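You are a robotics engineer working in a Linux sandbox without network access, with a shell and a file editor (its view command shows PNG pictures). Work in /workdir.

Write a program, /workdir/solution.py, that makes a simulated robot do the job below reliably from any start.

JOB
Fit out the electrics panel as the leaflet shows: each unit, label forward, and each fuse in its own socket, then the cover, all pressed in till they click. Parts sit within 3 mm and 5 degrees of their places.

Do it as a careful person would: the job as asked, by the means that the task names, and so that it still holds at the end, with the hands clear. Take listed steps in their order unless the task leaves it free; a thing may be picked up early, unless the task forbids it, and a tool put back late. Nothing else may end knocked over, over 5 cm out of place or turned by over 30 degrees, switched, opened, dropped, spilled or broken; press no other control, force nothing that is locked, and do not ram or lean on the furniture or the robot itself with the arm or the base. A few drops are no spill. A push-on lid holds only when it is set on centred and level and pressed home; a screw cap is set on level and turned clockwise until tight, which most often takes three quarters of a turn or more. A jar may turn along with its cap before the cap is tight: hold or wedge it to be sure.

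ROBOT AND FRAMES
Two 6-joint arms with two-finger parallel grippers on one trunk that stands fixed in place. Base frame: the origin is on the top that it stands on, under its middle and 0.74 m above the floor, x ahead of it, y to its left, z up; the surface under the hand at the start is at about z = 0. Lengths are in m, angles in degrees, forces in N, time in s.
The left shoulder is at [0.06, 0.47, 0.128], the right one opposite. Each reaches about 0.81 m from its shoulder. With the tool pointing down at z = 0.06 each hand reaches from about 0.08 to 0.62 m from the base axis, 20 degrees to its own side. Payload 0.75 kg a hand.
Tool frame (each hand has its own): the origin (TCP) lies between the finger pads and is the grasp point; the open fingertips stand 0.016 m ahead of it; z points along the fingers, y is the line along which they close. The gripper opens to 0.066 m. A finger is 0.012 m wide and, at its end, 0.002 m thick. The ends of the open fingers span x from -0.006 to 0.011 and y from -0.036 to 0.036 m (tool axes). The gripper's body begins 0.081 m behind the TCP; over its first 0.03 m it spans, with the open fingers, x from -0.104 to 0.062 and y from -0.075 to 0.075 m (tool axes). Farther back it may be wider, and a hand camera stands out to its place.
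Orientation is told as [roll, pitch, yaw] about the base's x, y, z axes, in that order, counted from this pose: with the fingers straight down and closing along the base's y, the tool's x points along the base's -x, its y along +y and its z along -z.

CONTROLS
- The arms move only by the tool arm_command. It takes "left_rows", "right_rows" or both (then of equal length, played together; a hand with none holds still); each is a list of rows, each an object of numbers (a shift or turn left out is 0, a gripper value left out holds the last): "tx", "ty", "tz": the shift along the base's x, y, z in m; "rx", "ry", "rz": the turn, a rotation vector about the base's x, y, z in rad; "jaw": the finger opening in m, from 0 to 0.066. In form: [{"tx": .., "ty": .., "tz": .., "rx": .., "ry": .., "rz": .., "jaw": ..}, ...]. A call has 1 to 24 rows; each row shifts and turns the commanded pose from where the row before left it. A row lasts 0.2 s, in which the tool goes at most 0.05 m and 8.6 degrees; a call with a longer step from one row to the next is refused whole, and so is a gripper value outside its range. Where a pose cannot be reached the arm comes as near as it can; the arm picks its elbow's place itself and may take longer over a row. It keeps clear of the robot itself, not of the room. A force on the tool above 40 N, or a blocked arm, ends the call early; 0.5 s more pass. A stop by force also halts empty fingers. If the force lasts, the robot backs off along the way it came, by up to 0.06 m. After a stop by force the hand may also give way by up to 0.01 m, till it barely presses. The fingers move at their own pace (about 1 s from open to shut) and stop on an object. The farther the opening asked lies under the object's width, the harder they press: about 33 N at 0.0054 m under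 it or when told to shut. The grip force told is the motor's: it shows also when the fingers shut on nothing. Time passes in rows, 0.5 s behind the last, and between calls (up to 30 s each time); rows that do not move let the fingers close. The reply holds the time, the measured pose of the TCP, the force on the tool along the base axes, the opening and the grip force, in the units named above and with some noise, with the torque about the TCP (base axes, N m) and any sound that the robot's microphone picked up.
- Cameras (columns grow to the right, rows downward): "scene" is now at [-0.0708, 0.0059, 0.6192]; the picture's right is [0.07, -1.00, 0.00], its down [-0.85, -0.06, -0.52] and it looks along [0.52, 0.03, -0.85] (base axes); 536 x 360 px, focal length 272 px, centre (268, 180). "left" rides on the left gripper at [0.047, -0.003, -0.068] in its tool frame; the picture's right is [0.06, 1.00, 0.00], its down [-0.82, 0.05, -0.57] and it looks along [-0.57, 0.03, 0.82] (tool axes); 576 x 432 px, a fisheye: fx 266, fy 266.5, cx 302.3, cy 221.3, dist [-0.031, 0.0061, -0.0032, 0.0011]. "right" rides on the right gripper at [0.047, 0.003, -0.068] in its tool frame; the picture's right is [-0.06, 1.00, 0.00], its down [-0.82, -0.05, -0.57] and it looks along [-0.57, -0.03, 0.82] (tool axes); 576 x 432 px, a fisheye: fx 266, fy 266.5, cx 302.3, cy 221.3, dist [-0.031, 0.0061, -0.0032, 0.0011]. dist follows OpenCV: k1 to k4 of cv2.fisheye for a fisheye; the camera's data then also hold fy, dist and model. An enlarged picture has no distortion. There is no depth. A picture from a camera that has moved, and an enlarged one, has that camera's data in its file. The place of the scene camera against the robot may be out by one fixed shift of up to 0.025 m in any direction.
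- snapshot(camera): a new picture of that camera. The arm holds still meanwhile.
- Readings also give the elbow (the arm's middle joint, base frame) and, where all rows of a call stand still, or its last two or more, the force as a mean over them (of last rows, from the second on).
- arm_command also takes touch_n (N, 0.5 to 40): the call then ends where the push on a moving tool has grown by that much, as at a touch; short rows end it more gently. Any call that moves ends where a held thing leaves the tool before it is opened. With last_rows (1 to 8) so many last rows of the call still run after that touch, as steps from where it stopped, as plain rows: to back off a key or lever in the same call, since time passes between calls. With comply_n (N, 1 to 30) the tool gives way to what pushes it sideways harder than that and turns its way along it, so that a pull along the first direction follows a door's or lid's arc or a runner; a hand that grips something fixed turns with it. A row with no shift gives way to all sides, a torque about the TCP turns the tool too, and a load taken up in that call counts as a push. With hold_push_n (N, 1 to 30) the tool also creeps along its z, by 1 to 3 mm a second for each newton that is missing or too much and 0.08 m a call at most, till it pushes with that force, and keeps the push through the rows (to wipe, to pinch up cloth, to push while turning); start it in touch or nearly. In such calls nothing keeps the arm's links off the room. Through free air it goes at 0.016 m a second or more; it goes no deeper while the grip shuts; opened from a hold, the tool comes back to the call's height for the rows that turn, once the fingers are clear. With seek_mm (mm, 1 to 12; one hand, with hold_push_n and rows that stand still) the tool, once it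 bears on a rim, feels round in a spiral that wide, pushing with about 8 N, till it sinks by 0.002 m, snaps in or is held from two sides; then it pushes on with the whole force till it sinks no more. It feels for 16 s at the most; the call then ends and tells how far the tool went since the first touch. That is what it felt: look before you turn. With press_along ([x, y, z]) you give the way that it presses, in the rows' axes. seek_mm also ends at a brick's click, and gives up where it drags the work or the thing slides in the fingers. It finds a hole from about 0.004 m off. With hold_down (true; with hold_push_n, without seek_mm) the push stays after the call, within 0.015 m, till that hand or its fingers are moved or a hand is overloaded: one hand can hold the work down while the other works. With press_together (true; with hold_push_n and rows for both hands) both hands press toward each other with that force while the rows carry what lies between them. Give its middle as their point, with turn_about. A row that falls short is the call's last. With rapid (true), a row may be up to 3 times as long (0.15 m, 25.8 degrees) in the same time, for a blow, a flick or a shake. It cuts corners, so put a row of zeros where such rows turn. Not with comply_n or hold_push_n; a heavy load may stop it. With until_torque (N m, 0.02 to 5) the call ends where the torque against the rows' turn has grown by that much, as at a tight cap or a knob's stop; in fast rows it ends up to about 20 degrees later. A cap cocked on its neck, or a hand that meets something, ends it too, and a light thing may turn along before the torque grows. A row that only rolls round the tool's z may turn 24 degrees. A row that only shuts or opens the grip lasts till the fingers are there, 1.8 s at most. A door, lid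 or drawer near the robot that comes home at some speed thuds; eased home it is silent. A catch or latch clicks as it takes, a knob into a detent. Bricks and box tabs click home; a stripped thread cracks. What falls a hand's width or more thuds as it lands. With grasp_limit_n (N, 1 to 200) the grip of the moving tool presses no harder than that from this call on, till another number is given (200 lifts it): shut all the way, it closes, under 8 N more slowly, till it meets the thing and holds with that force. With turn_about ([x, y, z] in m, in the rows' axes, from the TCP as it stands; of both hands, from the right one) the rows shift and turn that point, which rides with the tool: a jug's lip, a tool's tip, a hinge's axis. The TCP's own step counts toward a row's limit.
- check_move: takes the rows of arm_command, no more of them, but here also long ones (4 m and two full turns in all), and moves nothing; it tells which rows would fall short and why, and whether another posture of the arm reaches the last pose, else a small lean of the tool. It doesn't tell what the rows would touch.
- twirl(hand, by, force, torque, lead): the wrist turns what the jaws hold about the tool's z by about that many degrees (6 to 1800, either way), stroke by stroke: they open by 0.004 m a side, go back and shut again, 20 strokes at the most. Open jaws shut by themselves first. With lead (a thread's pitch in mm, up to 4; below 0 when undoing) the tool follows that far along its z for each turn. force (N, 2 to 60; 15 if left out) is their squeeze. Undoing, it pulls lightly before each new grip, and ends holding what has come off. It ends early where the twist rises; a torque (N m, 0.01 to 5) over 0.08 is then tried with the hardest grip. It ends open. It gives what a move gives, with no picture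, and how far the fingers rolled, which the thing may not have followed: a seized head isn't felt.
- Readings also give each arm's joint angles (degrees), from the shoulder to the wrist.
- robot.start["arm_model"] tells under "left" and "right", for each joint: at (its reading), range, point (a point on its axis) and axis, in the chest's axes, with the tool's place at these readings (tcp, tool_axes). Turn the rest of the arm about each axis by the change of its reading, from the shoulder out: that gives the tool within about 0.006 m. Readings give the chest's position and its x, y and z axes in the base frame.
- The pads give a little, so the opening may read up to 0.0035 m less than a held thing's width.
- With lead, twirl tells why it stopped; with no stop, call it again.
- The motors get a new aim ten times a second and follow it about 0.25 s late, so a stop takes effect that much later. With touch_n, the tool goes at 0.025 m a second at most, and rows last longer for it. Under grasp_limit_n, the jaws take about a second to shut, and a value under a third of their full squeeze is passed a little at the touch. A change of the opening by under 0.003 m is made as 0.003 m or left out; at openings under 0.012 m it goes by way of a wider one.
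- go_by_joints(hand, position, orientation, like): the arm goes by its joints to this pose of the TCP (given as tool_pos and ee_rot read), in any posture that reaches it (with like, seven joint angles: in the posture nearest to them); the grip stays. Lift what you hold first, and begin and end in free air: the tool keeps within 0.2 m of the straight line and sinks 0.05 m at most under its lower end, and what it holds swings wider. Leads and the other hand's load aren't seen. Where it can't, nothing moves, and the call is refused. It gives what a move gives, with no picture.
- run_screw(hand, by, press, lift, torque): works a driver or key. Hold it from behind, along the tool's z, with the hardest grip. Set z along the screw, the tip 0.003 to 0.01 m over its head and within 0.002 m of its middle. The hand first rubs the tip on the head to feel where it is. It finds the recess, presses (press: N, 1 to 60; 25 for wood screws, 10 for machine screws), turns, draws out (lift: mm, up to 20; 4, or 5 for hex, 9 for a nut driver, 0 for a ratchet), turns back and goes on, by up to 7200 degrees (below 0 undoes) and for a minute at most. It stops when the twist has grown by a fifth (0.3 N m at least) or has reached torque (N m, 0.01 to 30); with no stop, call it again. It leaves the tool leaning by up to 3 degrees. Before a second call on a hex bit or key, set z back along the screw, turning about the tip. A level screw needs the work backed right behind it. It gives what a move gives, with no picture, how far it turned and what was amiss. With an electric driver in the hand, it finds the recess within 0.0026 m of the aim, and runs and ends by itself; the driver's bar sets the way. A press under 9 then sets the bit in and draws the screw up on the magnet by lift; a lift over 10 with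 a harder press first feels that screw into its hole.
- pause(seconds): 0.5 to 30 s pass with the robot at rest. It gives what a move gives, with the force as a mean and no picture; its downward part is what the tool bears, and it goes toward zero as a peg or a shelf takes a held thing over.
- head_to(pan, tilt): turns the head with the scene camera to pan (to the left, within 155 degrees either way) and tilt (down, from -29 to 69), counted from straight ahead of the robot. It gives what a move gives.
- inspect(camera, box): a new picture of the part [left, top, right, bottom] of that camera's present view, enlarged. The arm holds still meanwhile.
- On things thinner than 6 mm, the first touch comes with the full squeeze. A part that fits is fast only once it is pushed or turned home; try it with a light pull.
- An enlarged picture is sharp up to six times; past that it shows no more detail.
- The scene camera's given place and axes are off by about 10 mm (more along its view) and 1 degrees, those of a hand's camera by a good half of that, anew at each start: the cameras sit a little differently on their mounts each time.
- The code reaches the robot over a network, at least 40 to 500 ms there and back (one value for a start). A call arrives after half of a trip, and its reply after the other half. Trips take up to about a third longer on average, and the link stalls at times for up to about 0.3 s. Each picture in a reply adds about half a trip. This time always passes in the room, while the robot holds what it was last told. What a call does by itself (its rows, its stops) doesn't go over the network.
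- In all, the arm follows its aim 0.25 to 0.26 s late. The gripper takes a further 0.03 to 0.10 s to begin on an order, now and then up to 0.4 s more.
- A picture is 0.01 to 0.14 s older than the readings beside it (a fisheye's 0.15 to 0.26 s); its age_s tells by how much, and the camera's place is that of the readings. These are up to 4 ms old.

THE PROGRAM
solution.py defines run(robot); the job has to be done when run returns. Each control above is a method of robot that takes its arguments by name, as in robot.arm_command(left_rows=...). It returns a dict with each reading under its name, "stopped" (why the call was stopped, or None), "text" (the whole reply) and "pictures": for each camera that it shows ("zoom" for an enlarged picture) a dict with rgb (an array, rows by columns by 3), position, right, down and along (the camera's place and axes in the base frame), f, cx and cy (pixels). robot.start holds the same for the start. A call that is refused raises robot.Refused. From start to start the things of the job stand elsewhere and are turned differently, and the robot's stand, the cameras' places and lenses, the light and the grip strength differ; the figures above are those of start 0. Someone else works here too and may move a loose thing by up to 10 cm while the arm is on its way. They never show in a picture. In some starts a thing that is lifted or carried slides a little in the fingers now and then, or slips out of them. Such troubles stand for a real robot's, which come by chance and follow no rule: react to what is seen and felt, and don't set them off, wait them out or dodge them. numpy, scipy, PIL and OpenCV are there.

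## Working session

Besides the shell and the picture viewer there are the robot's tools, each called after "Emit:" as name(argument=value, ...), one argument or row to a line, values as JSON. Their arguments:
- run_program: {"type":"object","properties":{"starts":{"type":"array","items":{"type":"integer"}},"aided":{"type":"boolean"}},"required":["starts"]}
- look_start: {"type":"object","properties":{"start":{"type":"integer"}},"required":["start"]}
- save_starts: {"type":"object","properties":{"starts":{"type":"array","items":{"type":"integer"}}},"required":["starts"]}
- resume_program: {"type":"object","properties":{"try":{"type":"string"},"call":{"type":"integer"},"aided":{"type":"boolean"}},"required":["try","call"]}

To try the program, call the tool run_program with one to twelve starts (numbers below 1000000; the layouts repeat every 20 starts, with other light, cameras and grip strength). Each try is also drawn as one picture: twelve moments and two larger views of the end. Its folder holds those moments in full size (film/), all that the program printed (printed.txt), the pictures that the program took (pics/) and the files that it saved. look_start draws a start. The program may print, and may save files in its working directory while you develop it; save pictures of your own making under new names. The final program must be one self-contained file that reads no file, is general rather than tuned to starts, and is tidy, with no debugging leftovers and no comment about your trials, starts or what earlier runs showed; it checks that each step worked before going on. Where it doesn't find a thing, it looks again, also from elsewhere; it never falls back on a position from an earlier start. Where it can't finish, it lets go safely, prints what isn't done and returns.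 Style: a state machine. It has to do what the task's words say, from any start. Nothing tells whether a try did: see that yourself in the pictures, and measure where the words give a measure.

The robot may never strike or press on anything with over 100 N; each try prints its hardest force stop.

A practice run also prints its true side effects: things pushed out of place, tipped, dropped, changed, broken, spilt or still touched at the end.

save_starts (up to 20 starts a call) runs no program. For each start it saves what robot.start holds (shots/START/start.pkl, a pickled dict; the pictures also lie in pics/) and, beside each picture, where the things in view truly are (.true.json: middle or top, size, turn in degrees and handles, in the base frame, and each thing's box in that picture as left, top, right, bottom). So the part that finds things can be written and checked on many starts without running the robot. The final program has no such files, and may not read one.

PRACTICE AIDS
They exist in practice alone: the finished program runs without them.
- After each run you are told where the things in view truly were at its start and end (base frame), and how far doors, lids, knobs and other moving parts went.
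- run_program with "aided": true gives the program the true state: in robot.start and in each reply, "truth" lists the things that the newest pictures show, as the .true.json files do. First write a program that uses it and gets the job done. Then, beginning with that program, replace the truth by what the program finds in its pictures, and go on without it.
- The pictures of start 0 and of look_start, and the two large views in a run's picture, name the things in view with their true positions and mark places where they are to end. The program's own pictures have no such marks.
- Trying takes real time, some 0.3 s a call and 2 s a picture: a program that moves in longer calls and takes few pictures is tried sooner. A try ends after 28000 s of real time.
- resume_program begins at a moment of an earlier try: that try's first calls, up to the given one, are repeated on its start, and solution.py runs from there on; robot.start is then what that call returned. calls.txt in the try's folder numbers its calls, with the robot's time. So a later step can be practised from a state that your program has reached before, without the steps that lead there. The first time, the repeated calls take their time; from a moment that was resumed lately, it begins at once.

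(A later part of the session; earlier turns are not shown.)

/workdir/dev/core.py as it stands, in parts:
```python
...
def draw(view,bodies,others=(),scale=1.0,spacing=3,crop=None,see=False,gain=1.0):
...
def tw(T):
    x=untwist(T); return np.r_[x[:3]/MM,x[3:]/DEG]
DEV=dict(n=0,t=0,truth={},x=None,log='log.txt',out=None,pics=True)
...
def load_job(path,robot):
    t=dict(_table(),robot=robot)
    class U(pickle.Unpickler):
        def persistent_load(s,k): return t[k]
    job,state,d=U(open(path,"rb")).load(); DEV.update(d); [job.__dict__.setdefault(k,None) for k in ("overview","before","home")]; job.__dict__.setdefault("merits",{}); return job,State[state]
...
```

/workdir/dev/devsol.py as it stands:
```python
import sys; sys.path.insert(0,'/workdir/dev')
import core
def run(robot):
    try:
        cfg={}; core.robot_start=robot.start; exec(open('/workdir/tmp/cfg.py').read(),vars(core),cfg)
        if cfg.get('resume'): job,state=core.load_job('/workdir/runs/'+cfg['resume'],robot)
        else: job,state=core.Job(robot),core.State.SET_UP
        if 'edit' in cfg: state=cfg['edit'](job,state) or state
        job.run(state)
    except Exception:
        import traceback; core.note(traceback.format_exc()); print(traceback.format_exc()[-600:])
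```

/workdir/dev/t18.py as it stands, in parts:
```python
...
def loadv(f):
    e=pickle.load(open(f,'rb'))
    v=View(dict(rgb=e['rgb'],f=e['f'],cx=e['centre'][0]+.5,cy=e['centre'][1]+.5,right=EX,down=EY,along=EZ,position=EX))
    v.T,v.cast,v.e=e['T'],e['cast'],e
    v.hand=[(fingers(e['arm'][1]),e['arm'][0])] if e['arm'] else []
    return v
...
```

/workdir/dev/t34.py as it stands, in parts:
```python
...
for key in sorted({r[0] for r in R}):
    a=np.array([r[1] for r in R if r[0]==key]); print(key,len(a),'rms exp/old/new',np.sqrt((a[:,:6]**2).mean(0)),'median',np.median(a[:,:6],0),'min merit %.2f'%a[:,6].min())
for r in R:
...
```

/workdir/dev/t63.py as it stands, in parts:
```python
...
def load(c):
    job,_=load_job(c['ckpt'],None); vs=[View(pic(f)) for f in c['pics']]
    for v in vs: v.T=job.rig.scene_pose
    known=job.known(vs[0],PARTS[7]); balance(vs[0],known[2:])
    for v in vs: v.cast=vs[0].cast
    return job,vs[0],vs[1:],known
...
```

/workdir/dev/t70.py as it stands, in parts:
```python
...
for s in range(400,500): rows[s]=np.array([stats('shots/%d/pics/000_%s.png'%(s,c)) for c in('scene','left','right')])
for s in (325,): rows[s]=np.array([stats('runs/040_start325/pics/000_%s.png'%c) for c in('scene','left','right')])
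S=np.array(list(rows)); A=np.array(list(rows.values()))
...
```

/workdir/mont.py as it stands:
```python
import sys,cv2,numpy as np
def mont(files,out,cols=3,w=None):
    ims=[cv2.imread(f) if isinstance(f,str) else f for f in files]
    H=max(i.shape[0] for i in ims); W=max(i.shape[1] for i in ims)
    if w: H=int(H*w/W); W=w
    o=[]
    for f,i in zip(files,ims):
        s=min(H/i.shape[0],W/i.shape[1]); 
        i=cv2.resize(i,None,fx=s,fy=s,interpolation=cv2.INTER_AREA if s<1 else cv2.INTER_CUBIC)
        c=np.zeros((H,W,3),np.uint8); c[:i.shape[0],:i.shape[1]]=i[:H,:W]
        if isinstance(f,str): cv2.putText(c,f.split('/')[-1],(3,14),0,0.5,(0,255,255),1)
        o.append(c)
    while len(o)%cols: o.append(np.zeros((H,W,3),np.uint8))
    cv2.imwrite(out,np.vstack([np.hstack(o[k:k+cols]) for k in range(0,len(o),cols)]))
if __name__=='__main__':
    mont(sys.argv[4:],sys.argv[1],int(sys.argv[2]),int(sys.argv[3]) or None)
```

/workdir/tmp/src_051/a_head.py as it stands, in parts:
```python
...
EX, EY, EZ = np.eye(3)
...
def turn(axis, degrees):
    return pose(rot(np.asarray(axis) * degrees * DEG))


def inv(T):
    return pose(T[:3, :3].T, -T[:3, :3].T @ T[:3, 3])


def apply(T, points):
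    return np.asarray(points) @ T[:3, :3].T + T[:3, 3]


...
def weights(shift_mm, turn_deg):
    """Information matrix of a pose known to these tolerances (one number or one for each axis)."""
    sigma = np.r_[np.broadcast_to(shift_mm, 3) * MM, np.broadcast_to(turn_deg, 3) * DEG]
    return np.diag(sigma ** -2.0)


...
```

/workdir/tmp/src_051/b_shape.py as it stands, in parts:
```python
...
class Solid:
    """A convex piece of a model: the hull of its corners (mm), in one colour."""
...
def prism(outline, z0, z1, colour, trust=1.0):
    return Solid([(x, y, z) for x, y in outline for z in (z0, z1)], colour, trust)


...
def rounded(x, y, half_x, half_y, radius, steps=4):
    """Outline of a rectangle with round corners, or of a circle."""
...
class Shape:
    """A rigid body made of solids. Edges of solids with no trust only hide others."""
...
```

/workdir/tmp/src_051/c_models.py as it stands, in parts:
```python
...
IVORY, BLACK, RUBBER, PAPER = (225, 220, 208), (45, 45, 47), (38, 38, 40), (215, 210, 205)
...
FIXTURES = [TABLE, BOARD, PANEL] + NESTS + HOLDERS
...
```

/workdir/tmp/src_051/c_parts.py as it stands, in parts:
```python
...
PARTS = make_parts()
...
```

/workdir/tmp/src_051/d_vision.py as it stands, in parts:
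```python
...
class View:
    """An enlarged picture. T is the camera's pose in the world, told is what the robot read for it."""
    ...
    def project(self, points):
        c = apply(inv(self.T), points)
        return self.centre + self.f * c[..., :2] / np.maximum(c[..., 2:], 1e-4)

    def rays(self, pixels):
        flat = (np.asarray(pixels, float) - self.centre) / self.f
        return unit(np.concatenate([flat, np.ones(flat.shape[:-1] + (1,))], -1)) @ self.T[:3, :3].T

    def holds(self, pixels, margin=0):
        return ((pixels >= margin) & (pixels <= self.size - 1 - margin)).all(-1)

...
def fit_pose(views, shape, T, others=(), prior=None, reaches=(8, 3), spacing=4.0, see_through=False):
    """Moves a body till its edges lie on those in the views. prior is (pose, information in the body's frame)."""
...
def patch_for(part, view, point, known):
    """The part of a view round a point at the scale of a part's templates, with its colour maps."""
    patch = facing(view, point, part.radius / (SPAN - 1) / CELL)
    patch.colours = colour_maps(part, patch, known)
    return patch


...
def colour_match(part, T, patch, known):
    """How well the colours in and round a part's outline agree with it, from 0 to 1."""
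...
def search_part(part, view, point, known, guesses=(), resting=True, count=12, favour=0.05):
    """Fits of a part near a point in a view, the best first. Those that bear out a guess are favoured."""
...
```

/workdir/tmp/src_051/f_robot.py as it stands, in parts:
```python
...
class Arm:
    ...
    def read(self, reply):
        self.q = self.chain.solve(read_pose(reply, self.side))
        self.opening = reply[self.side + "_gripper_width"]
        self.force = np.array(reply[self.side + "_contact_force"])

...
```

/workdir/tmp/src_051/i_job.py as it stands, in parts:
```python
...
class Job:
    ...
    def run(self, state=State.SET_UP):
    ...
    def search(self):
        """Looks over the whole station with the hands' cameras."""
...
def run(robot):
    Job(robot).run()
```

View /workdir/tmp/m.png

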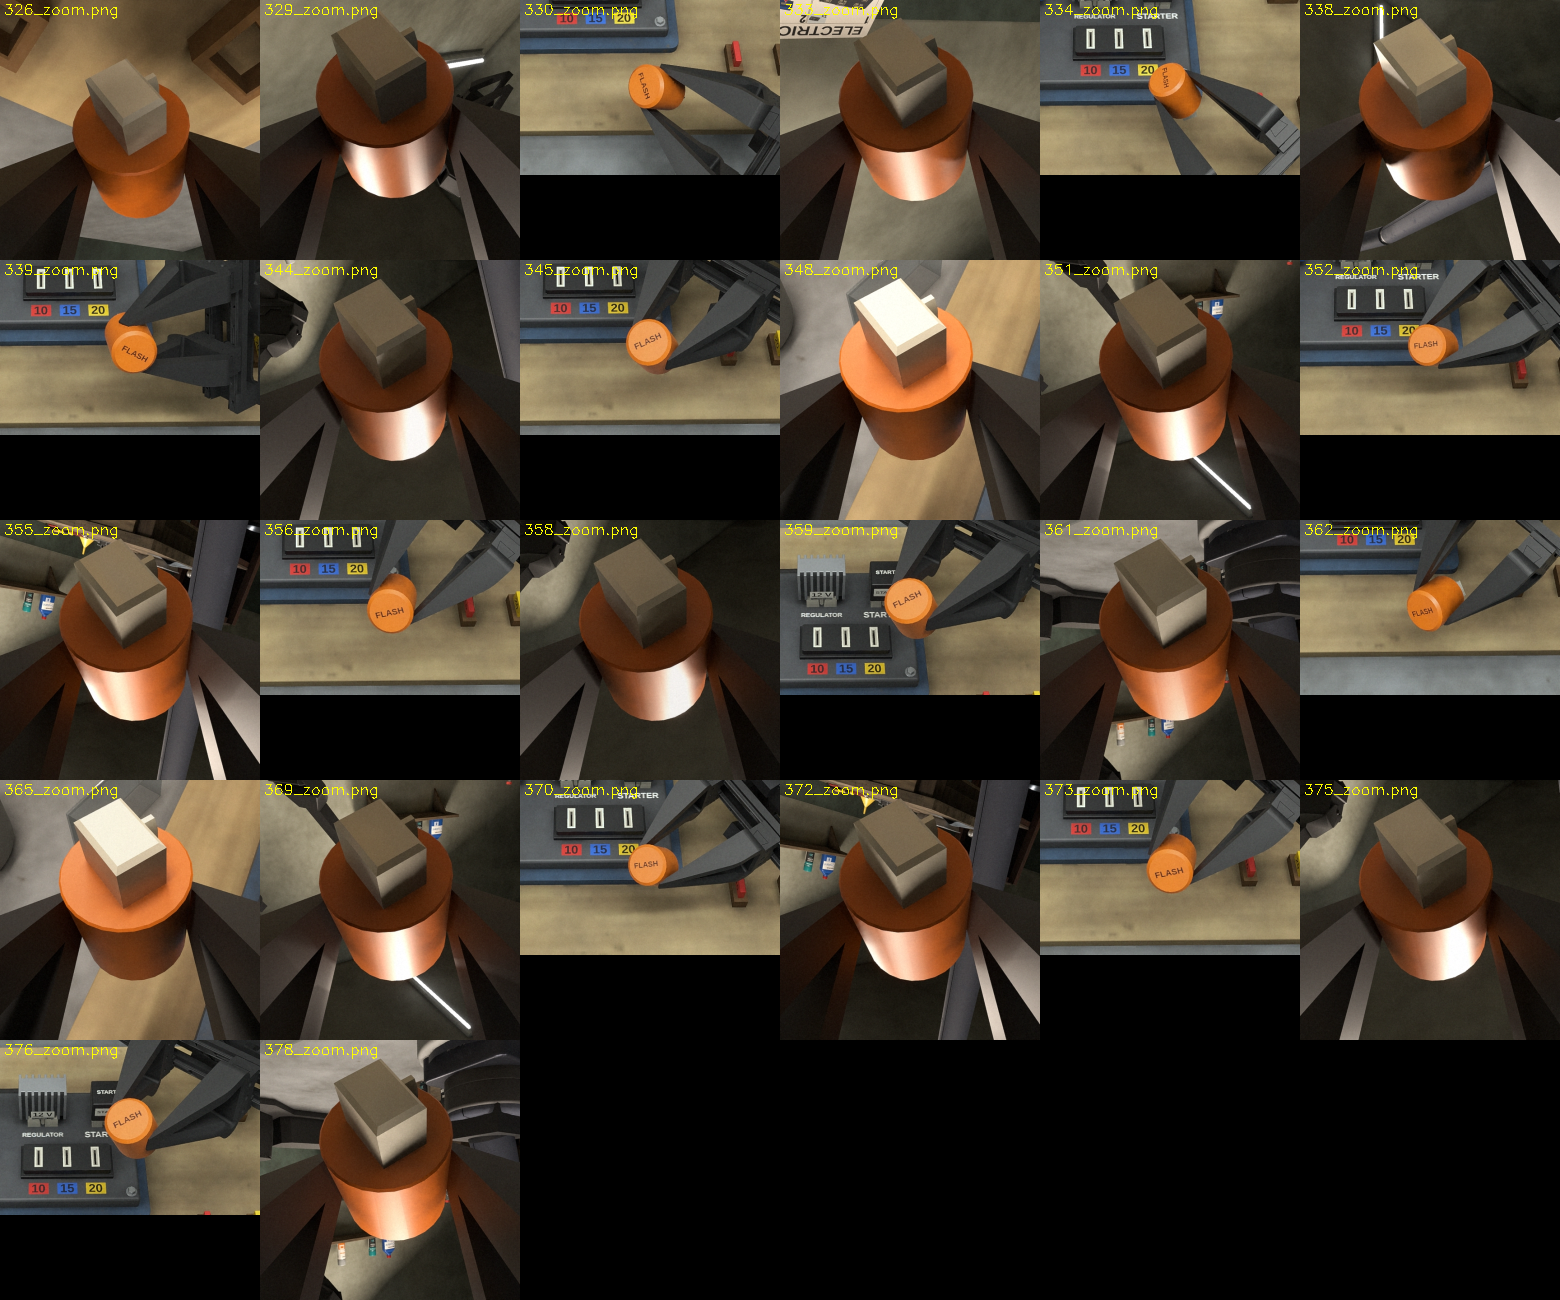

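```bash
cd /workdir; : > tmp/cfg.py; cp dev/devsol.py solution.py; sed -n 60,90p dev/core.py; cat dev/t18.py | head -20; cat dev/t67.py
```

```text
        def persistent_id(s,o): return ids.get(id(o))
    sc=job.rig.scene
    if sc: sc.rgb=sc.smooth=None
    lens=[a.lens for a in job.rig.arms]
    for a in job.rig.arms: a.lens=dict(a.lens,rgb=np.zeros(a.lens['rgb'].shape[:2]+(0,)))
    with open('ckpt/%03d.pkl'%DEV['n'],'wb') as f: P(f).dump((job,state.name,{k:DEV[k] for k in ('n','x','truth')}))
def load_job(path,robot):
    t=dict(_table(),robot=robot)
    class U(pickle.Unpickler):
        def persistent_load(s,k): return t[k]
    job,state,d=U(open(path,"rb")).load(); DEV.update(d); [job.__dict__.setdefault(k,None) for k in ("overview","before","home")]; job.__dict__.setdefault("merits",{}); return job,State[state]
def _get(s):
    d=dict(s.__dict__,smooth=None,maps={})
    if d['rgb'] is not None: d['rgb']=cv2.imencode('.jpg',np.clip(d['rgb'],0,255).astype(np.uint8),[1,97])[1]
    return d
def _set(s,d):
    s.__dict__.update(d)
    if s.rgb is not None: s.rgb=cv2.imdecode(s.rgb,1).astype(np.float32); s.smooth=cv2.GaussianBlur(s.rgb,(0,0),0.7)
View.__getstate__,View.__setstate__=_get,_set
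from core import *
def loadv(f):
    e=pickle.load(open(f,'rb'))
    v=View(dict(rgb=e['rgb'],f=e['f'],cx=e['centre'][0]+.5,cy=e['centre'][1]+.5,right=EX,down=EY,along=EZ,position=EX))
    v.T,v.cast,v.e=e['T'],e['cast'],e
    v.hand=[(fingers(e['arm'][1]),e['arm'][0])] if e['arm'] else []
    return v
if __name__=='__main__':
  DEV['out']=sys.stdout
  part=PARTS[4]
  for n in (595,597,608,619):
    v=loadv('runs/014_start0/dbg/%d_look.pkl'%n); t=time.time()
    fits=search_part(part,v,apply(STANDS[0],part.middle),FIXTURES+v.hand,[STANDS[0]])
    print(n,time.time()-t)
    for f in fits[:4]: print('   %.2f %.2f'%(f.merit,f.score),tw(inv(STANDS[0])@nearest_twin(part,f.T,STANDS[0])))
# in-hand and close looks at units: merit of the pose as fitted against its flip
from t18 import *
import glob,io,core,re
from multiprocessing import Pool
cv2.setNumThreads(1)
def cases():
    out=[]
    for d in sorted(glob.glob('runs/0[34]*_start*')):
        if not os.path.exists(d+'/log.txt'): continue
        L=open(d+'/log.txt').read().split('\n'); state=None
        for l,nx in zip(L,L[1:]):
            w=l.split()
            if len(w)>2 and w[1]=='=====': state,ck,pn,k=w[2],int(w[0]),' '.join(w[3:5]),0
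            if len(w)>2 and w[1] in(sys.argv[1],) and 'truth' in nx and state in('INSPECT','HAND_OVER','INSERT','PICK'):
                p=[i for i,q in enumerate(PARTS[:4]) if q.name==pn]; k+=1
                if p and (k<=2 or '325' in d): out.append((d,int(w[0]),w[1],p[0],state,re.search(r'tilt (\S+)',nx).group(1)))
    return out
def one(c):
    d,n,kind,p,state,_=c; part=PARTS[p]; DEV['out']=io.StringIO(); v=loadv('%s/dbg/%03d_%s.pkl'%(d,n,kind)); T=v.e['poses'][0]
    known=FIXTURES+v.hand
    patch=patch_for(part,v,apply(T,part.middle),known)
    def m(P):
        f=fit_pose([v],part.shape,P,known,(P,weights(1,1)),(4,3),4.0)
        return f.score,colour_match(part,f.T,patch,known)
    tws=part.twins[:2]
    a=max((m(T@t) for t in tws),key=sum); b=max((m(T@part.flip@t) for t in tws),key=sum)
    return (*a,*b)
if __name__=='__main__':
    cs=cases()
    with Pool(2) as P: R=np.array(P.map(one,cs,4))
    pickle.dump((cs,R),open('tmp/t67.pkl','wb'))
    dm=R[:,2]+R[:,3]-R[:,0]-R[:,1]
    for p in range(4): print(PARTS[p].name,np.percentile(dm[[c[3]==p for c in cs]],[0,10,50,90,100]),sum(c[3]==p for c in cs))
    for c,r,x in zip(cs,R,dm):
        if x>0.0 or ('325' in c[0] and c[3]==1): print(c[0][5:],c[1],c[3],c[4],c[5],r,'%.2f'%x)
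```

Emit:
run_program(
  starts=[511,509],
  aided=true,
)

```text
start 511: the program ran to its end; ended at 742 s after 477 calls; force stops 0; side effects: none; picture: runs/053_start511/film.png
truly, at the start (base frame, m): ignition unit middle [0.411, 0.093, 0.026], turned 100.0 degrees; voltage regulator middle [0.284, 0.308, 0.023], turned -179.0 degrees; starter relay middle [0.471, 0.213, 0.014], turned -8.0 degrees; flasher relay middle [0.304, -0.228, 0.029], turned 47.0 degrees; red fuse middle [0.214, -0.16, 0.029], turned -90.0 degrees; blue fuse middle [0.279, 0.165, 0.029], turned -90.0 degrees; yellow fuse middle [0.214, -0.205, 0.029], turned -90.0 degrees; fuse cover middle [0.112, 0.074, 0.017], turned 76.0 degrees; electrics panel middle [0.295, 0.0, 0.034], turned -90.0 degrees; electrics board middle [0.294, 0.0, 0.014], turned -90.0 degrees; electrics leaflet middle [0.566, -0.019, 0.133], turned -90.0 degrees
truly, at the end (base frame, m): ignition unit middle [0.324, 0.062, 0.069], turned -90.0 degrees; voltage regulator middle [0.324, -0.014, 0.067], turned -90.0 degrees; starter relay middle [0.324, -0.074, 0.061], turned -90.0 degrees; flasher relay middle [0.268, 0.068, 0.063], turned -90.0 degrees; red fuse middle [0.272, -0.01, 0.055], turned -90.0 degrees; blue fuse middle [0.272, -0.036, 0.055], turned -90.0 degrees; yellow fuse middle [0.272, -0.062, 0.055], turned -90.0 degrees; fuse cover middle [0.272, -0.036, 0.057], turned 90.0 degrees
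All parts are in.

start 509: the program ran to its end; ended at 746 s after 478 calls; force stops 0; side effects: none; picture: runs/053_start509/film.png
truly, at the start (base frame, m): ignition unit middle [0.317, -0.274, 0.026], turned 54.0 degrees; voltage regulator middle [0.265, 0.318, 0.02], turned -83.0 degrees; starter relay middle [0.46, 0.026, 0.014], turned -22.0 degrees; flasher relay middle [0.276, -0.198, 0.029], turned 163.0 degrees; red fuse middle [0.214, -0.16, 0.029], turned -90.0 degrees; blue fuse middle [0.279, 0.165, 0.029], turned -90.0 degrees; yellow fuse middle [0.214, -0.205, 0.029], turned -90.0 degrees; fuse cover middle [0.412, 0.214, 0.026], turned -67.0 degrees; electrics panel middle [0.295, 0.0, 0.034], turned -90.0 degrees; electrics board middle [0.294, 0.0, 0.014], turned -90.0 degrees; electrics leaflet middle [0.579, -0.006, 0.133], turned -89.0 degrees
truly, at the end (base frame, m): ignition unit middle [0.324, 0.062, 0.069], turned -90.0 degrees; voltage regulator middle [0.324, -0.014, 0.067], turned -90.0 degrees; starter relay middle [0.324, -0.074, 0.061], turned -90.0 degrees; flasher relay middle [0.268, 0.068, 0.063], turned -90.0 degrees; red fuse middle [0.273, -0.01, 0.055], turned -90.0 degrees; blue fuse middle [0.272, -0.036, 0.055], turned -90.0 degrees; yellow fuse middle [0.273, -0.062, 0.055], turned -89.0 degrees; fuse cover middle [0.272, -0.036, 0.057], turned -90.0 degrees
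All parts are in.
```

```bash
cd /workdir; cat runs/052_start511/pics/326_zoom.json | head -c 600; echo; awk '/===== PICK flasher/,/===== CHECK flasher/' runs/053_start511/log.txt | cut -c1-170 | head -40; grep -n "def upended" -A8 src/d_vision.py; grep -n "upended" -B8 -A4 src/i_job.py | grep -v "^--" | cut -c1-150
```

```text
{"position": [0.2459, -0.1725, 0.1221], "right": [0.7157, 0.6846, 0.1386], "down": [0.2124, -0.4024, 0.8905], "along": [0.6653, -0.6078, -0.4334], "f": 639.8, "cx": 332.8, "cy": 436.5, "age_s": 0.166}
251 ===== PICK flasher relay 413.50 real 363
251 plan flasher relay 3.00 40 1.34 -0.30 [0.00 0.00] ((right [-0.43 0.75 0.50] [-0.87 -0.50 0.00] [0.00 0.00 28]) (left [0.00 0.00 -1.00] [0.50 -0.87 0.00] [0.00 0.00 28
253    upended? (0.58 0.43)
253 look right 1.31 0.67 [0.70 1.65 -2.80 0.10 -0.31 -0.00]
253    truth  flasher relay est-true [0.29 -0.33 -1.42] tilt 88.8/90 yaw -133.2/47 true-seat [37 -295 -34]
255    upended? (0.56 0.49)
255 look right 1.26 0.64 [0.48 -0.61 -0.57 -0.21 -0.04 0.00]
255    truth  flasher relay est-true [-0.26 -0.06 -0.75] tilt 89.0/90 yaw -133.2/47 true-seat [37 -295 -34]
257    creep -4 [-0.05 -0.79 -1.71] [-0.59 -0.27 -1.74]
258    creep -3 [0.17 0.02 -0.21] [-0.33 -0.08 -1.48]
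259    creep -2 [-0.49 0.13 0.31] [-0.82 0.02 -1.12]
260    creep -1 [-0.25 -0.67 -0.77] [-0.91 -0.70 -1.97]
261    creep 0 [0.25 0.43 -0.16] [-0.51 -0.12 -1.89]
264 grasp right 28.50 30.00 [0.22 -0.36 0.14 -0.40 -0.14 0.24]
265 ===== INSPECT flasher relay 438.70 real 380
266    slid? (0.82 0.83 0.44 0.52 0.83 0.82 0.33 0.55 0.51 0.15)
266    upended? (0.45 0.50)
266 hold right 0.45 0.83 411.00 28.50 [0.03 -0.18 -0.14 -0.08 0.03 -0.13]
266    truth  flasher relay est-true [0.36 -0.75 -0.22] tilt 89.1/90 yaw -132.8/47 true-seat [36 -295 12]
269    slid? (1.07 1.12 0.67 0.76 1.12 1.12 0.57 0.70 0.65 0.07)
269    upended? (0.66 0.38)
269 hold right 0.65 1.12 445.80 28.50 [0.09 0.05 -0.71 0.19 1.21 0.33]
269    truth  flasher relay est-true [-0.43 0.46 0.26] tilt 165.0/165 yaw -110.3/-18 true-seat [-122 -140 66]
270 key flasher relay [0.29 -0.16 -0.29 -0.38 -0.34 -0.34 -0.37 -0.41 -0.30 -0.43 -0.32 0.27] [0.43 0.00 0.22 0.04 0.22 0.00 0.00 0.00 0.32 0.01 0.33 0.42]
270 show 0.90 0.29 [-0.14 -1.99 5.46 -0.27 0.33 -1.71]
270    truth  flasher relay est-true [2.43 -0.98 -4.55] tilt 165.2/165 yaw -108.7/-18 true-seat [-122 -140 66]
270 plan flasher relay 1.68 3 0.00 -0.30 [0.00 0.00] ((right [-0.46 0.72 0.52] [-0.85 -0.53 -0.00] [-0.55 0.61 29]) (left [0.00 0.00 -1.00] [0.50 -0.87 0.00] [0.00 0.00 2
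270 ===== HAND_OVER flasher relay 445.90 real 389
273    slid? (0.86 0.84 0.39 0.43 0.85 0.85 0.25 0.82 0.44 0.17)
273    upended? (0.55 0.35)
273 hold right 0.55 0.86 439.60 28.50 [-0.03 0.00 0.09 -0.05 -0.30 -0.08]
273    truth  flasher relay est-true [1.62 1.25 1.84] tilt 78.8/79 yaw -48.9/155 true-seat [-85 2.00 65]
276 look left 1.09 0.67 [0.15 0.83 -2.96 -0.58 0.22 0.02]
276    truth  flasher relay est-true [0.34 -0.30 0.51] tilt 79.1/79 yaw -49.1/155 true-seat [-85 1.00 65]
278 look left 1.12 0.71 [0.35 0.15 0.63 0.57 -0.12 0.10]
278    truth  flasher relay est-true [0.90 -0.03 0.84] tilt 78.7/79 yaw -49.0/155 true-seat [-85 1.00 65]
280    creep -4 [0.16 -0.19 -1.54] [0.13 0.13 -1.27]
281    creep -3 [-0.90 -0.18 -0.41] [-0.68 -0.12 -1.31]
282    creep -2 [-0.18 0.19 -0.37] [-0.57 0.03 -1.59]
283    creep -1 [-0.10 -0.02 -0.04] [-0.54 -0.13 -1.54]
601:def upended(part, T, view, known):
602-    """Whether the edges in a view show that a unit's plug is at the other end than at T."""
603-    scores = [max(fit_pose([view], part.shape, P @ twin, known, (P @ twin, weights(1, 1)), (4, 3)).score
604-                  for twin in part.twins[:2]) for P in (T, T @ part.flip)]
605-    note("   upended?", scores)
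606-    return scores[1] > scores[0] + 0.08
607-
608-
609-def rib_shows(part, T, view):
180-        """The pose of the part near an expected one as an arm's camera sees it, or None."""
181-        part, point = self.part, apply(expected, self.part.middle)
182-        view = arm.look_at(point, 1.9 * part.radius)
183-        known = self.known(view, part)
184-        balance(view, known[2:])
185-        if resting:
186-            fit = search_part(part, view, point, known, [expected], True, count, 0.2)[0]
187-            T = upright(part, nearest_twin(part, fit.T, expected))
188:            if part.keyed and upended(part, T, view, known):
189-                T = T @ part.flip
190-        else:
191-            fit = fit_offered(part, view, expected, known)
192-            T = fit.T
215-        part = self.part
216-        if not gripping(arm.opening, self.holds[0].width):
217-            raise Trouble(f"the {part.name} has left the fingers")
218-        T = arm.tool() @ arm.held
219-        view = arm.look_at(apply(T, part.middle), 1.3 * part.radius)
220-        known = self.known(view, part)
221-        fit = fit_held(part, view, known, thorough)
222-        T = nearest_twin(part, fit.T, T)
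223:        if part.keyed and upended(part, T, view, known):
224-            T, self.key_known = T @ part.flip, False
225-        if part.keyed and fit.score > 0.3:
226-            turned = read_lettering(part, T, view) if part.round else read_label(part, T, view, arm.bodies()[:1])
227-            if turned is not None:
```

```bash
cd /workdir; export OMP_NUM_THREADS=1 OPENBLAS_NUM_THREADS=1; cat > dev/t71.py <<'E'
# the failed try's pictures: flip scores for every spin of the round unit
from t18 import *
import json,io
from PIL import Image
DEV['out']=io.StringIO(); part=PARTS[3]
def loadp(f,ref):
    j=json.load(open(f+'.json')); v=View(dict(j,rgb=np.array(Image.open(f+'.png').convert('RGB')))); v.T=ref.T; v.cast=ref.cast; return v
for pics,dbg in (((313,),'253_look'),((315,),'255_look'),((326,329,333,348),'266_hold')):
  ref=loadv('runs/053_start511/dbg/%s.pkl'%dbg)
  for n in pics:
    v=loadp('runs/052_start511/pics/%d_zoom'%n,ref); known=(FIXTURES if n<320 else [])+ref.hand
    T=ref.e['poses'][0]; p=v.T[:3,3]+v.rays(v.size/2.)*np.linalg.norm(apply(T,part.middle)-v.T[:3,3])
    f=search_part(part,v,p,FIXTURES[:2]+known,[T],n<320)[0]; T=f.T; patch=patch_for(part,v,apply(T,part.middle),FIXTURES[:2]+known)
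    print(n,'merit %.2f'%f.merit,'axis.view %.2f'%(T[:3,2]@v.T[:3,2]))
    for P in (T,T@part.flip):
        fs=[fit_pose([v],part.shape,P@t,known,(P@t,weights(1,1)),(4,3)) for t in part.twins]
        print('   ',np.array([f.score for f in fs]),np.array([colour_match(part,f.T,patch,known) for f in fs[:6]]))
E
python dev/t71.py
```

```text
313 merit 1.34 axis.view 0.91
    [0.59 0.44 0.43 0.41 0.43 0.42 0.57 0.46 0.45 0.44 0.47 0.45] [0.67 0.63 0.62 0.62 0.64 0.64]
    [0.44 0.44 0.46 0.44 0.43 0.43 0.45 0.46 0.46 0.47 0.43 0.43] [0.33 0.33 0.33 0.33 0.33 0.33]
315 merit 1.28 axis.view 0.91
    [0.56 0.4  0.36 0.39 0.4  0.4  0.53 0.42 0.37 0.41 0.43 0.41] [0.63 0.59 0.58 0.58 0.59 0.59]
    [0.46 0.46 0.47 0.46 0.44 0.44 0.46 0.46 0.45 0.46 0.45 0.46] [0.3  0.29 0.29 0.29 0.29 0.29]
326 merit 0.99 axis.view 0.91
    [0.55 0.39 0.36 0.36 0.37 0.35 0.51 0.38 0.38 0.38 0.4  0.37] [0.4  0.37 0.38 0.38 0.37 0.38]
    [0.32 0.34 0.34 0.31 0.32 0.34 0.35 0.33 0.34 0.34 0.34 0.34] [0.25 0.25 0.25 0.25 0.25 0.25]
329 merit 0.52 axis.view 0.91
    [0.43 0.34 0.32 0.35 0.34 0.31 0.4  0.35 0.34 0.38 0.37 0.34] [0.14 0.13 0.13 0.13 0.13 0.13]
    [0.23 0.24 0.23 0.23 0.24 0.22 0.23 0.23 0.22 0.23 0.24 0.23] [0.09 0.09 0.09 0.09 0.09 0.09]
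333 merit 0.75 axis.view 0.91
    [0.51 0.44 0.43 0.45 0.44 0.43 0.48 0.45 0.44 0.48 0.47 0.44] [0.21 0.2  0.2  0.2  0.2  0.2 ]
    [0.31 0.31 0.32 0.31 0.31 0.32 0.32 0.31 0.32 0.31 0.31 0.32] [0.13 0.13 0.13 0.13 0.13 0.13]
348 merit 0.78 axis.view 0.91
    [0.52 0.36 0.36 0.39 0.37 0.36 0.5  0.36 0.37 0.42 0.39 0.37] [0.43 0.4  0.4  0.4  0.41 0.4 ]
    [0.26 0.26 0.3  0.25 0.27 0.3  0.25 0.28 0.31 0.24 0.29 0.28] [0.17 0.17 0.17 0.17 0.17 0.17]
```

```bash
cd /workdir; export OMP_NUM_THREADS=1 OPENBLAS_NUM_THREADS=1; cat > dev/t72.py <<'E'
# flip test with all twins: edge and colour margins of the flipped pose
from t67 import *
def cases2():
    out=[]
    for d in sorted(glob.glob('runs/0[345]*_start*')):
        if not os.path.exists(d+'/log.txt') or '_start325' in d and d<'runs/040': continue
        L=open(d+'/log.txt').read().split('\n'); state=None; pn=None
        for l,nx in zip(L,L[1:]):
            w=l.split()
            if len(w)>2 and w[1]=='=====': state,pn,k=w[2],' '.join(w[3:5]),0
            if len(w)>2 and w[1] in('hold','look') and 'truth' in nx and (state in('INSPECT','PICK') or w[1]=='hold' and state in('INSERT','HAND_OVER')):
                p=[i for i,q in enumerate(PARTS[:4]) if q.name==pn]; k+=1
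                a,b=map(float,re.search(r'tilt (\S+)',nx).group(1).split('/'))
                if p and k<=(2 if state=='PICK' else 1) and abs(a-b)<15 and os.path.exists('%s/dbg/%03d_%s.pkl'%(d,int(w[0]),w[1])): out.append((d,int(w[0]),w[1],p[0],state))
    return out
def one2(c):
    d,n,kind,p,state=c; part=PARTS[p]; DEV['out']=io.StringIO(); v=loadv('%s/dbg/%03d_%s.pkl'%(d,n,kind)); T=v.e['poses'][0]
    if part.round: T=T@turn(EZ,n*37.3)
    known=FIXTURES+v.hand
    patch=patch_for(part,v,apply(T,part.middle),known); r=[]
    for P in (T,T@part.flip):
        f=max((fit_pose([v],part.shape,P@t,known,(P@t,weights(1,1)),(4,3)) for t in part.twins),key=lambda f:f.score)
        r+=[f.score,colour_match(part,f.T,patch,known)]
    return r
if __name__=='__main__':
    cs=cases2(); cs=[c for i,c in enumerate(cs) if c[3] in(1,3) or i%2==0]; print(len(cs)); t=time.time()
    with Pool(2) as P: R=np.array(P.map(one2,cs,4))
    pickle.dump((cs,R),open('tmp/t72.pkl','wb')); print(time.time()-t)
    for w in (0,0.5):
      dm=R[:,2]-R[:,0]+w*(R[:,3]-R[:,1])
      for p in range(4):
        for k in('look','hold'):
            m=[c[3]==p and c[2]==k for c in cs]; print(w,PARTS[p].name,k,np.percentile(dm[m],[0,10,50,90,99,100]),sum(m))
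E
timeout 560 python dev/t72.py
```

```text
1016
105.62664318084717
0 ignition unit look [-0.25 -0.21 -0.15 -0.1  -0.02  0.04] 56
0 ignition unit hold [-0.27 -0.22 -0.17 -0.08 -0.02  0.01] 113
0 voltage regulator look [-0.31 -0.18 -0.12 -0.1  -0.04 -0.01] 129
0 voltage regulator hold [-0.34 -0.27 -0.15 -0.06 -0.01 -0.01] 222
0 starter relay look [-0.27 -0.23 -0.17 -0.12 -0.01 -0.  ] 59
0 starter relay hold [-0.32 -0.26 -0.2  -0.1  -0.    0.  ] 115
0 flasher relay look [-0.44 -0.36 -0.24 -0.13  0.01  0.08] 109
0 flasher relay hold [-0.57 -0.46 -0.36 -0.15 -0.02  0.28] 213
0.5 ignition unit look [-0.38 -0.34 -0.25 -0.15 -0.09 -0.07] 56
0.5 ignition unit hold [-0.36 -0.23 -0.15 -0.06  0.01  0.02] 113
0.5 voltage regulator look [-0.33 -0.29 -0.23 -0.15 -0.05 -0.02] 129
0.5 voltage regulator hold [-0.33 -0.26 -0.19 -0.06 -0.02  0.01] 222
0.5 starter relay look [-0.39 -0.36 -0.28 -0.17 -0.13 -0.12] 59
0.5 starter relay hold [-0.42 -0.3  -0.21 -0.1  -0.03  0.01] 115
0.5 flasher relay look [-0.55 -0.46 -0.33 -0.18 -0.08 -0.05] 109
0.5 flasher relay hold [-0.59 -0.48 -0.36 -0.15 -0.04  0.24] 213
```

```bash
cd /workdir; export OMP_NUM_THREADS=1; python - <<'E'
import pickle,numpy as np,subprocess
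cs,R=pickle.load(open('tmp/t72.pkl','rb')); dm=R[:,2]-R[:,0]+0.5*(R[:,3]-R[:,1]); fs=[]
for i in np.argsort(-dm)[:8]:
    c=cs[i]; print(c,R[i].round(2),round(dm[i],2)); fs.append('%s/dbg/%03d_%s.jpg'%c[:3])
subprocess.run(['python','mont.py','tmp/m.png','4','330']+fs)
E
```

```text
('runs/042_start336', 285, 'hold', 3, 'HAND_OVER') [0.4  0.16 0.68 0.08] 0.24
('runs/053_start511', 266, 'hold', 3, 'INSPECT') [0.38 0.37 0.59 0.25] 0.15
('runs/042_start337', 71, 'hold', 0, 'HAND_OVER') [0.48 0.46 0.44 0.58] 0.02
('runs/048_start437', 81, 'hold', 0, 'HAND_OVER') [0.57 0.49 0.52 0.62] 0.01
('runs/048_start432', 140, 'hold', 1, 'HAND_OVER') [0.62 0.02 0.61 0.06] 0.01
('runs/039_start310', 210, 'hold', 2, 'HAND_OVER') [0.46 0.13 0.46 0.14] 0.01
('runs/042_start340', 66, 'hold', 0, 'HAND_OVER') [0.49 0.52 0.5  0.49] -0.01
('runs/030_start8', 241, 'hold', 1, 'HAND_OVER') [0.37 0.04 0.36 0.03] -0.01
```

View /workdir/tmp/m.png

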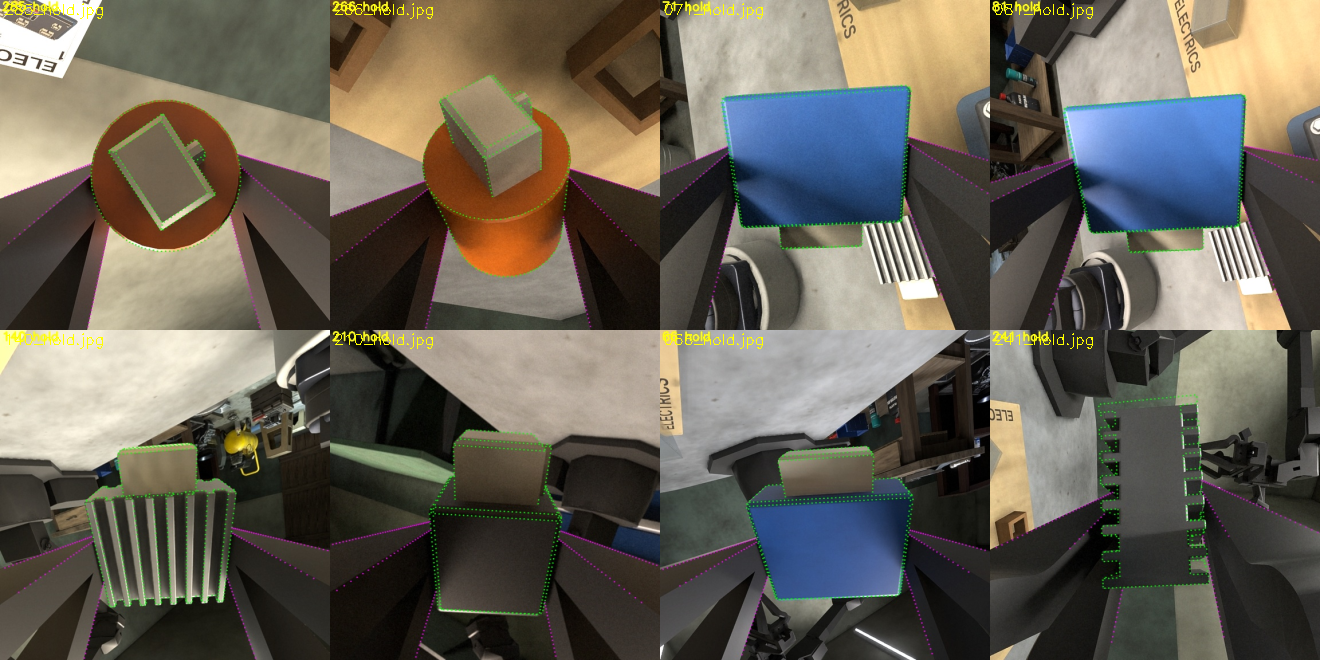

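```bash
cd /workdir; grep -l "key of the" runs/*/printed.txt | tr '\n' ' '; cd runs/052_start509/pics; ls | grep png | awk -F_ '$1>=325 && $1<=372' | tr '\n' ' ';  python /workdir/mont.py /workdir/tmp/m.png 5 310 $(ls *.png | awk -F_ '$1>=325 && $1<=362' | head -15)
```

```text
runs/037_start310/printed.txt runs/038_start315/printed.txt runs/038_start318/printed.txt runs/040_start325/printed.txt runs/052_start511/printed.txt 325_zoom.png 326_zoom.png 327_zoom.png 328_zoom.png 330_zoom.png 333_zoom.png 344_zoom.png 347_zoom.png 348_zoom.png 352_zoom.png 353_zoom.png 354_zoom.png 355_zoom.png 356_zoom.png 357_zoom.png 358_zoom.png 359_zoom.png 360_zoom.png 361_zoom.png 362_zoom.png 363_zoom.png 364_zoom.png 365_zoom.png 366_zoom.png 367_zoom.png 368_zoom.png 370_zoom.png 371_zoom.png 372_zoom.png 
```

View /workdir/tmp/m.png

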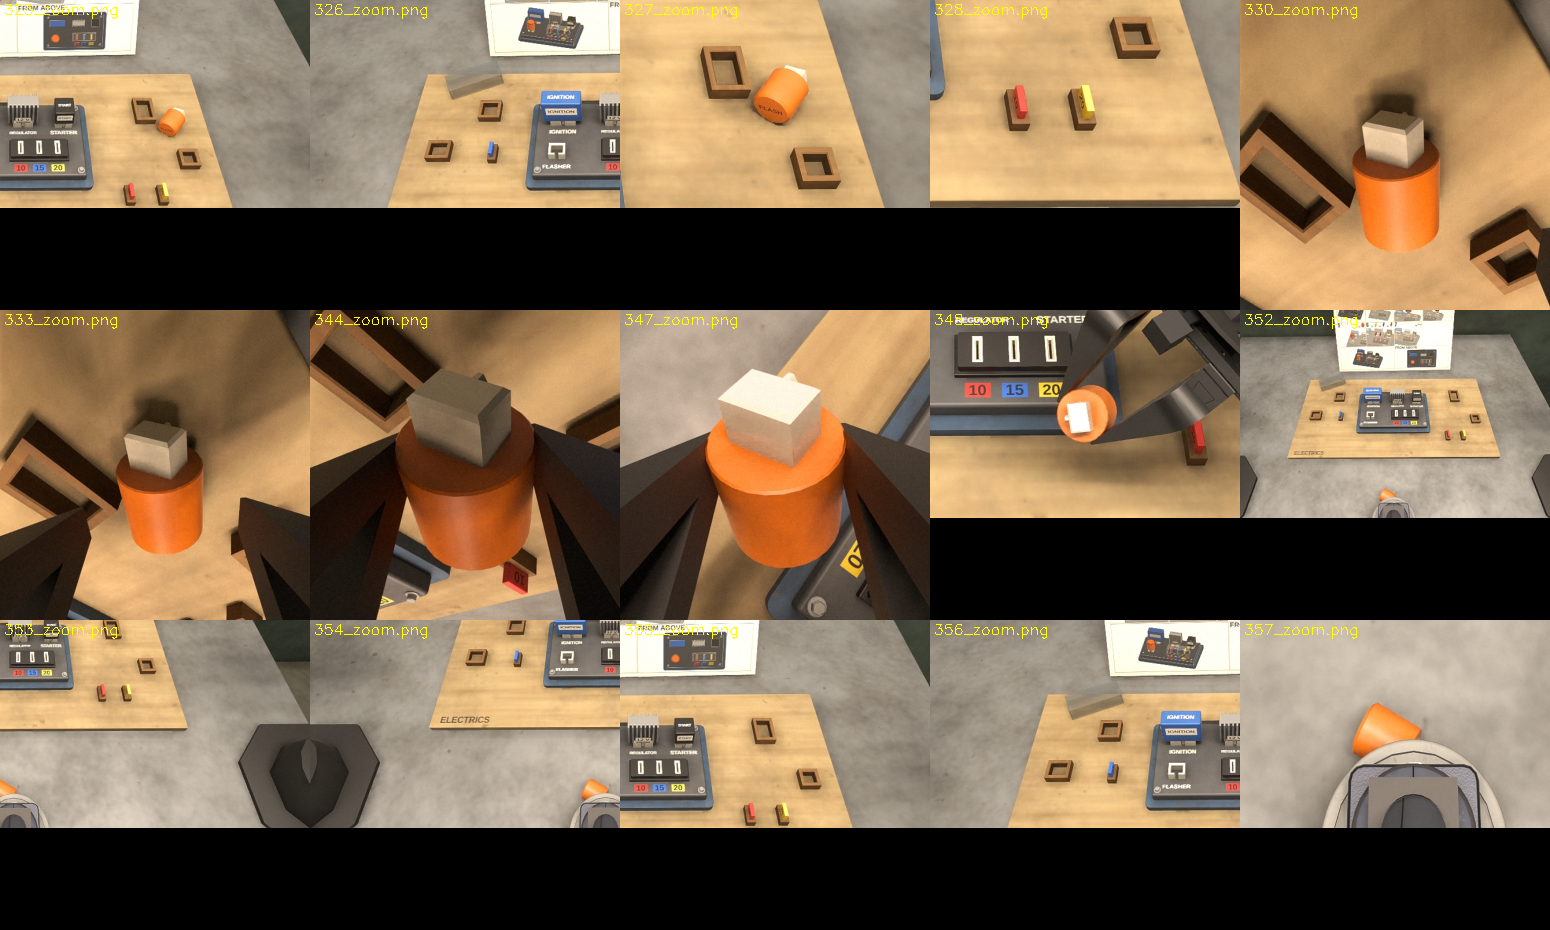

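```bash
cd /workdir; for r in 037_start310 038_start315 038_start318; do echo $r; cut -c1-110 runs/$r/printed.txt; done; cd runs/052_start509/pics; python /workdir/mont.py /workdir/tmp/m.png 6 250 $(ls *.png | awk -F_ '$1>=370 && $1<=412' | head -30)
```

```text
037_start310
check: the voltage regulator doesn't sit right
inspect: the key of the starter relay doesn't show
inspect: the key of the starter relay doesn't show
inspect: the key of the starter relay doesn't show
inspect: the key of the starter relay doesn't show
All parts are in.
038_start315
pick: the ignition unit isn't where it was
pick: the left arm was stopped: stopped in row 6 (left hand): the held thing left the tool; the commanded pose
inspect: the key of the flasher relay doesn't show
All parts are in.
038_start318
press: the right arm was stopped: stopped in row 1 (right hand): the force on the tool passed its limit at 40 
check: the voltage regulator doesn't sit right
press: the right arm was stopped: stopped in row 1 (right hand): the force on the tool passed its limit at 40 
check: the voltage regulator doesn't sit right
check: the voltage regulator doesn't sit right
check: the voltage regulator doesn't sit right
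press: the right arm was stopped: stopped in row 1 (right hand): the force on the tool passed its limit at 41 
check: the voltage regulator doesn't sit right
insert: the voltage regulator missed its socket
insert: the voltage regulator missed its socket
inspect: the key of the voltage regulator doesn't show
inspect: the key of the voltage regulator doesn't show
check: the voltage regulator doesn't sit right
check: the voltage regulator doesn't sit right
All parts are in.
```

View /workdir/tmp/m.png

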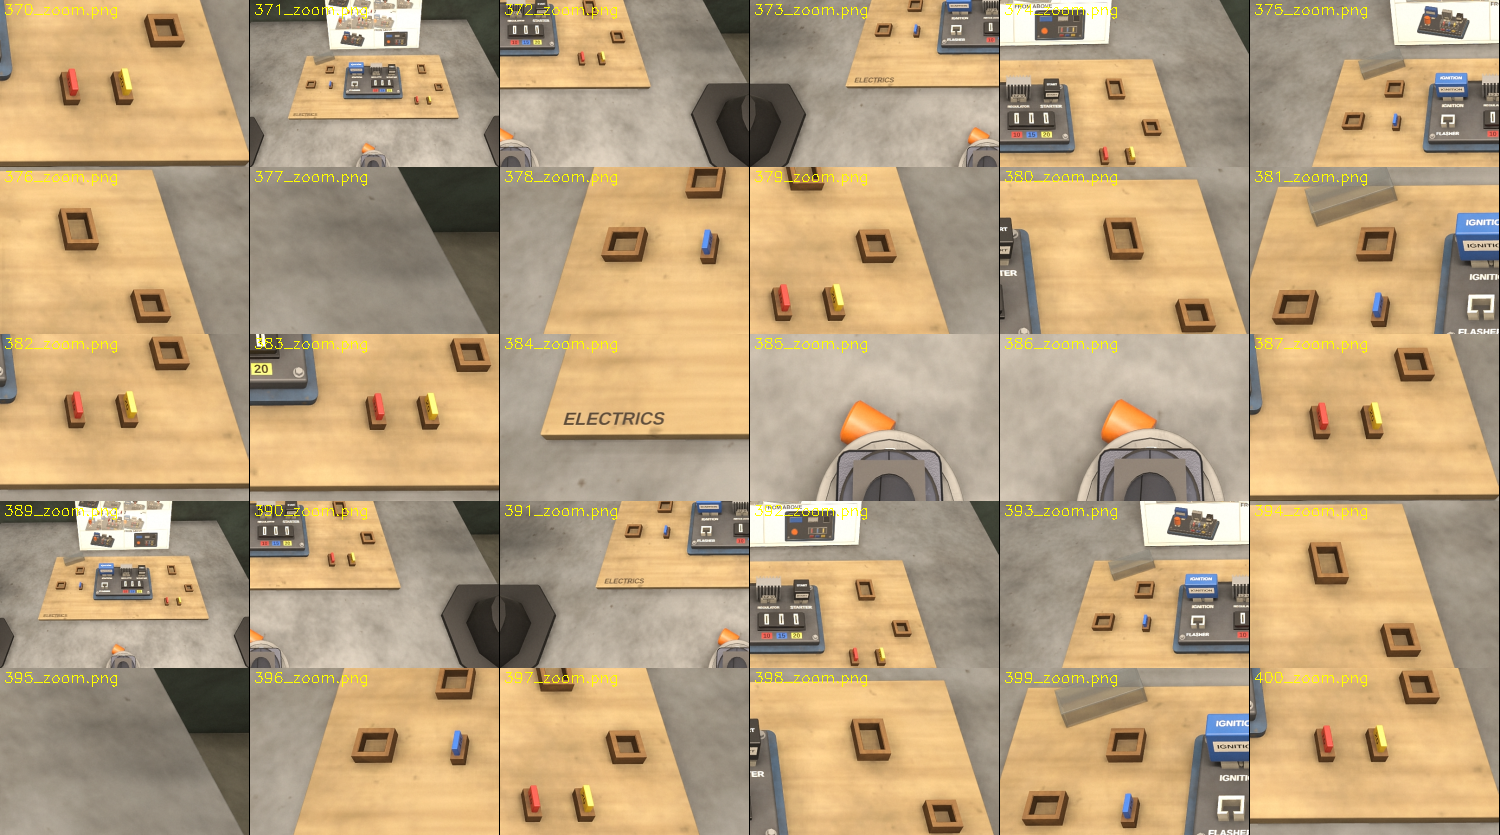

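```bash
cd /workdir; export OMP_NUM_THREADS=1; python - <<'E'
import glob,re
n=0
for d in sorted(glob.glob('runs/0[2345]*_start*/log.txt')):
    L=open(d).read().split('\n'); 
    if not any('SET_UP' in l for l in L[:2]): continue
    n+=1; state=None
    for i,l in enumerate(L):
        w=l.split()
        if len(w)>2 and w[1]=='=====': state,pn=w[2],' '.join(w[3:5])
        if 'TROUBLE' in l and ('left the tool' in l or 'has left' in l):
            nx=next((m for m in L[i:] if 'truth' in m and pn in m),'')
            if 'flasher' in pn: print(d[5:-8],state,pn,re.findall(r'tilt.*',nx))
print(n)
E
cat > dev/t73.py <<'E'
from t18 import *
import glob
class R: start=None
job,_=load_job('runs/053_start509/ckpt/048.pkl' if os.path.exists('runs/053_start509/ckpt/048.pkl') else sorted(glob.glob('runs/053_start509/ckpt/*'))[3],R())
base=job.rig.base; print(tw(base)); ims=[]
for f in sorted(glob.glob('runs/053_start5*/dbg/*.pkl')):
    if '509' not in f: continue
    v=loadv(f)
    if not v.hand: continue
    p=apply(base,[(0.03,0,0.02),(0,0.04,0),(0,-0.04,0.05)]); c=apply(inv(v.T),p)
    if (c[:,2]>0.05).all() and v.holds(v.project(p),10).all():
        S=Shape([prism(rounded(0,0,50,50,50,8),0,20,BLACK,1),Solid([(x, y, z) for x, z in ((-100, 0), (22, 0), (22, 130), (-10, 340), (-100, 340)) for y in (-22, 22)], BLACK, 1)])
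        cv2.imwrite('tmp/f%d.png'%len(ims),draw(v,[(S,base)],gain=1.2,spacing=5)); ims.append('tmp/f%d.png'%len(ims)); print(f)
mont('tmp/m.png',3,500,ims[:6]) if False else os.system('python mont.py tmp/m.png 3 500 '+' '.join(ims[:6]))
E
python dev/t73.py
```

```text
030_start13 PICK flasher relay ['tilt 100.2/90 yaw -145.6/59 true-seat [352 -823 -788]']
82
[-291.48    4.22    0.09   -0.02    0.01   -0.69]
runs/053_start509/dbg/074_look.pkl
runs/053_start509/dbg/076_look.pkl
runs/053_start509/dbg/091_hold.pkl
runs/053_start509/dbg/154_hold.pkl
```

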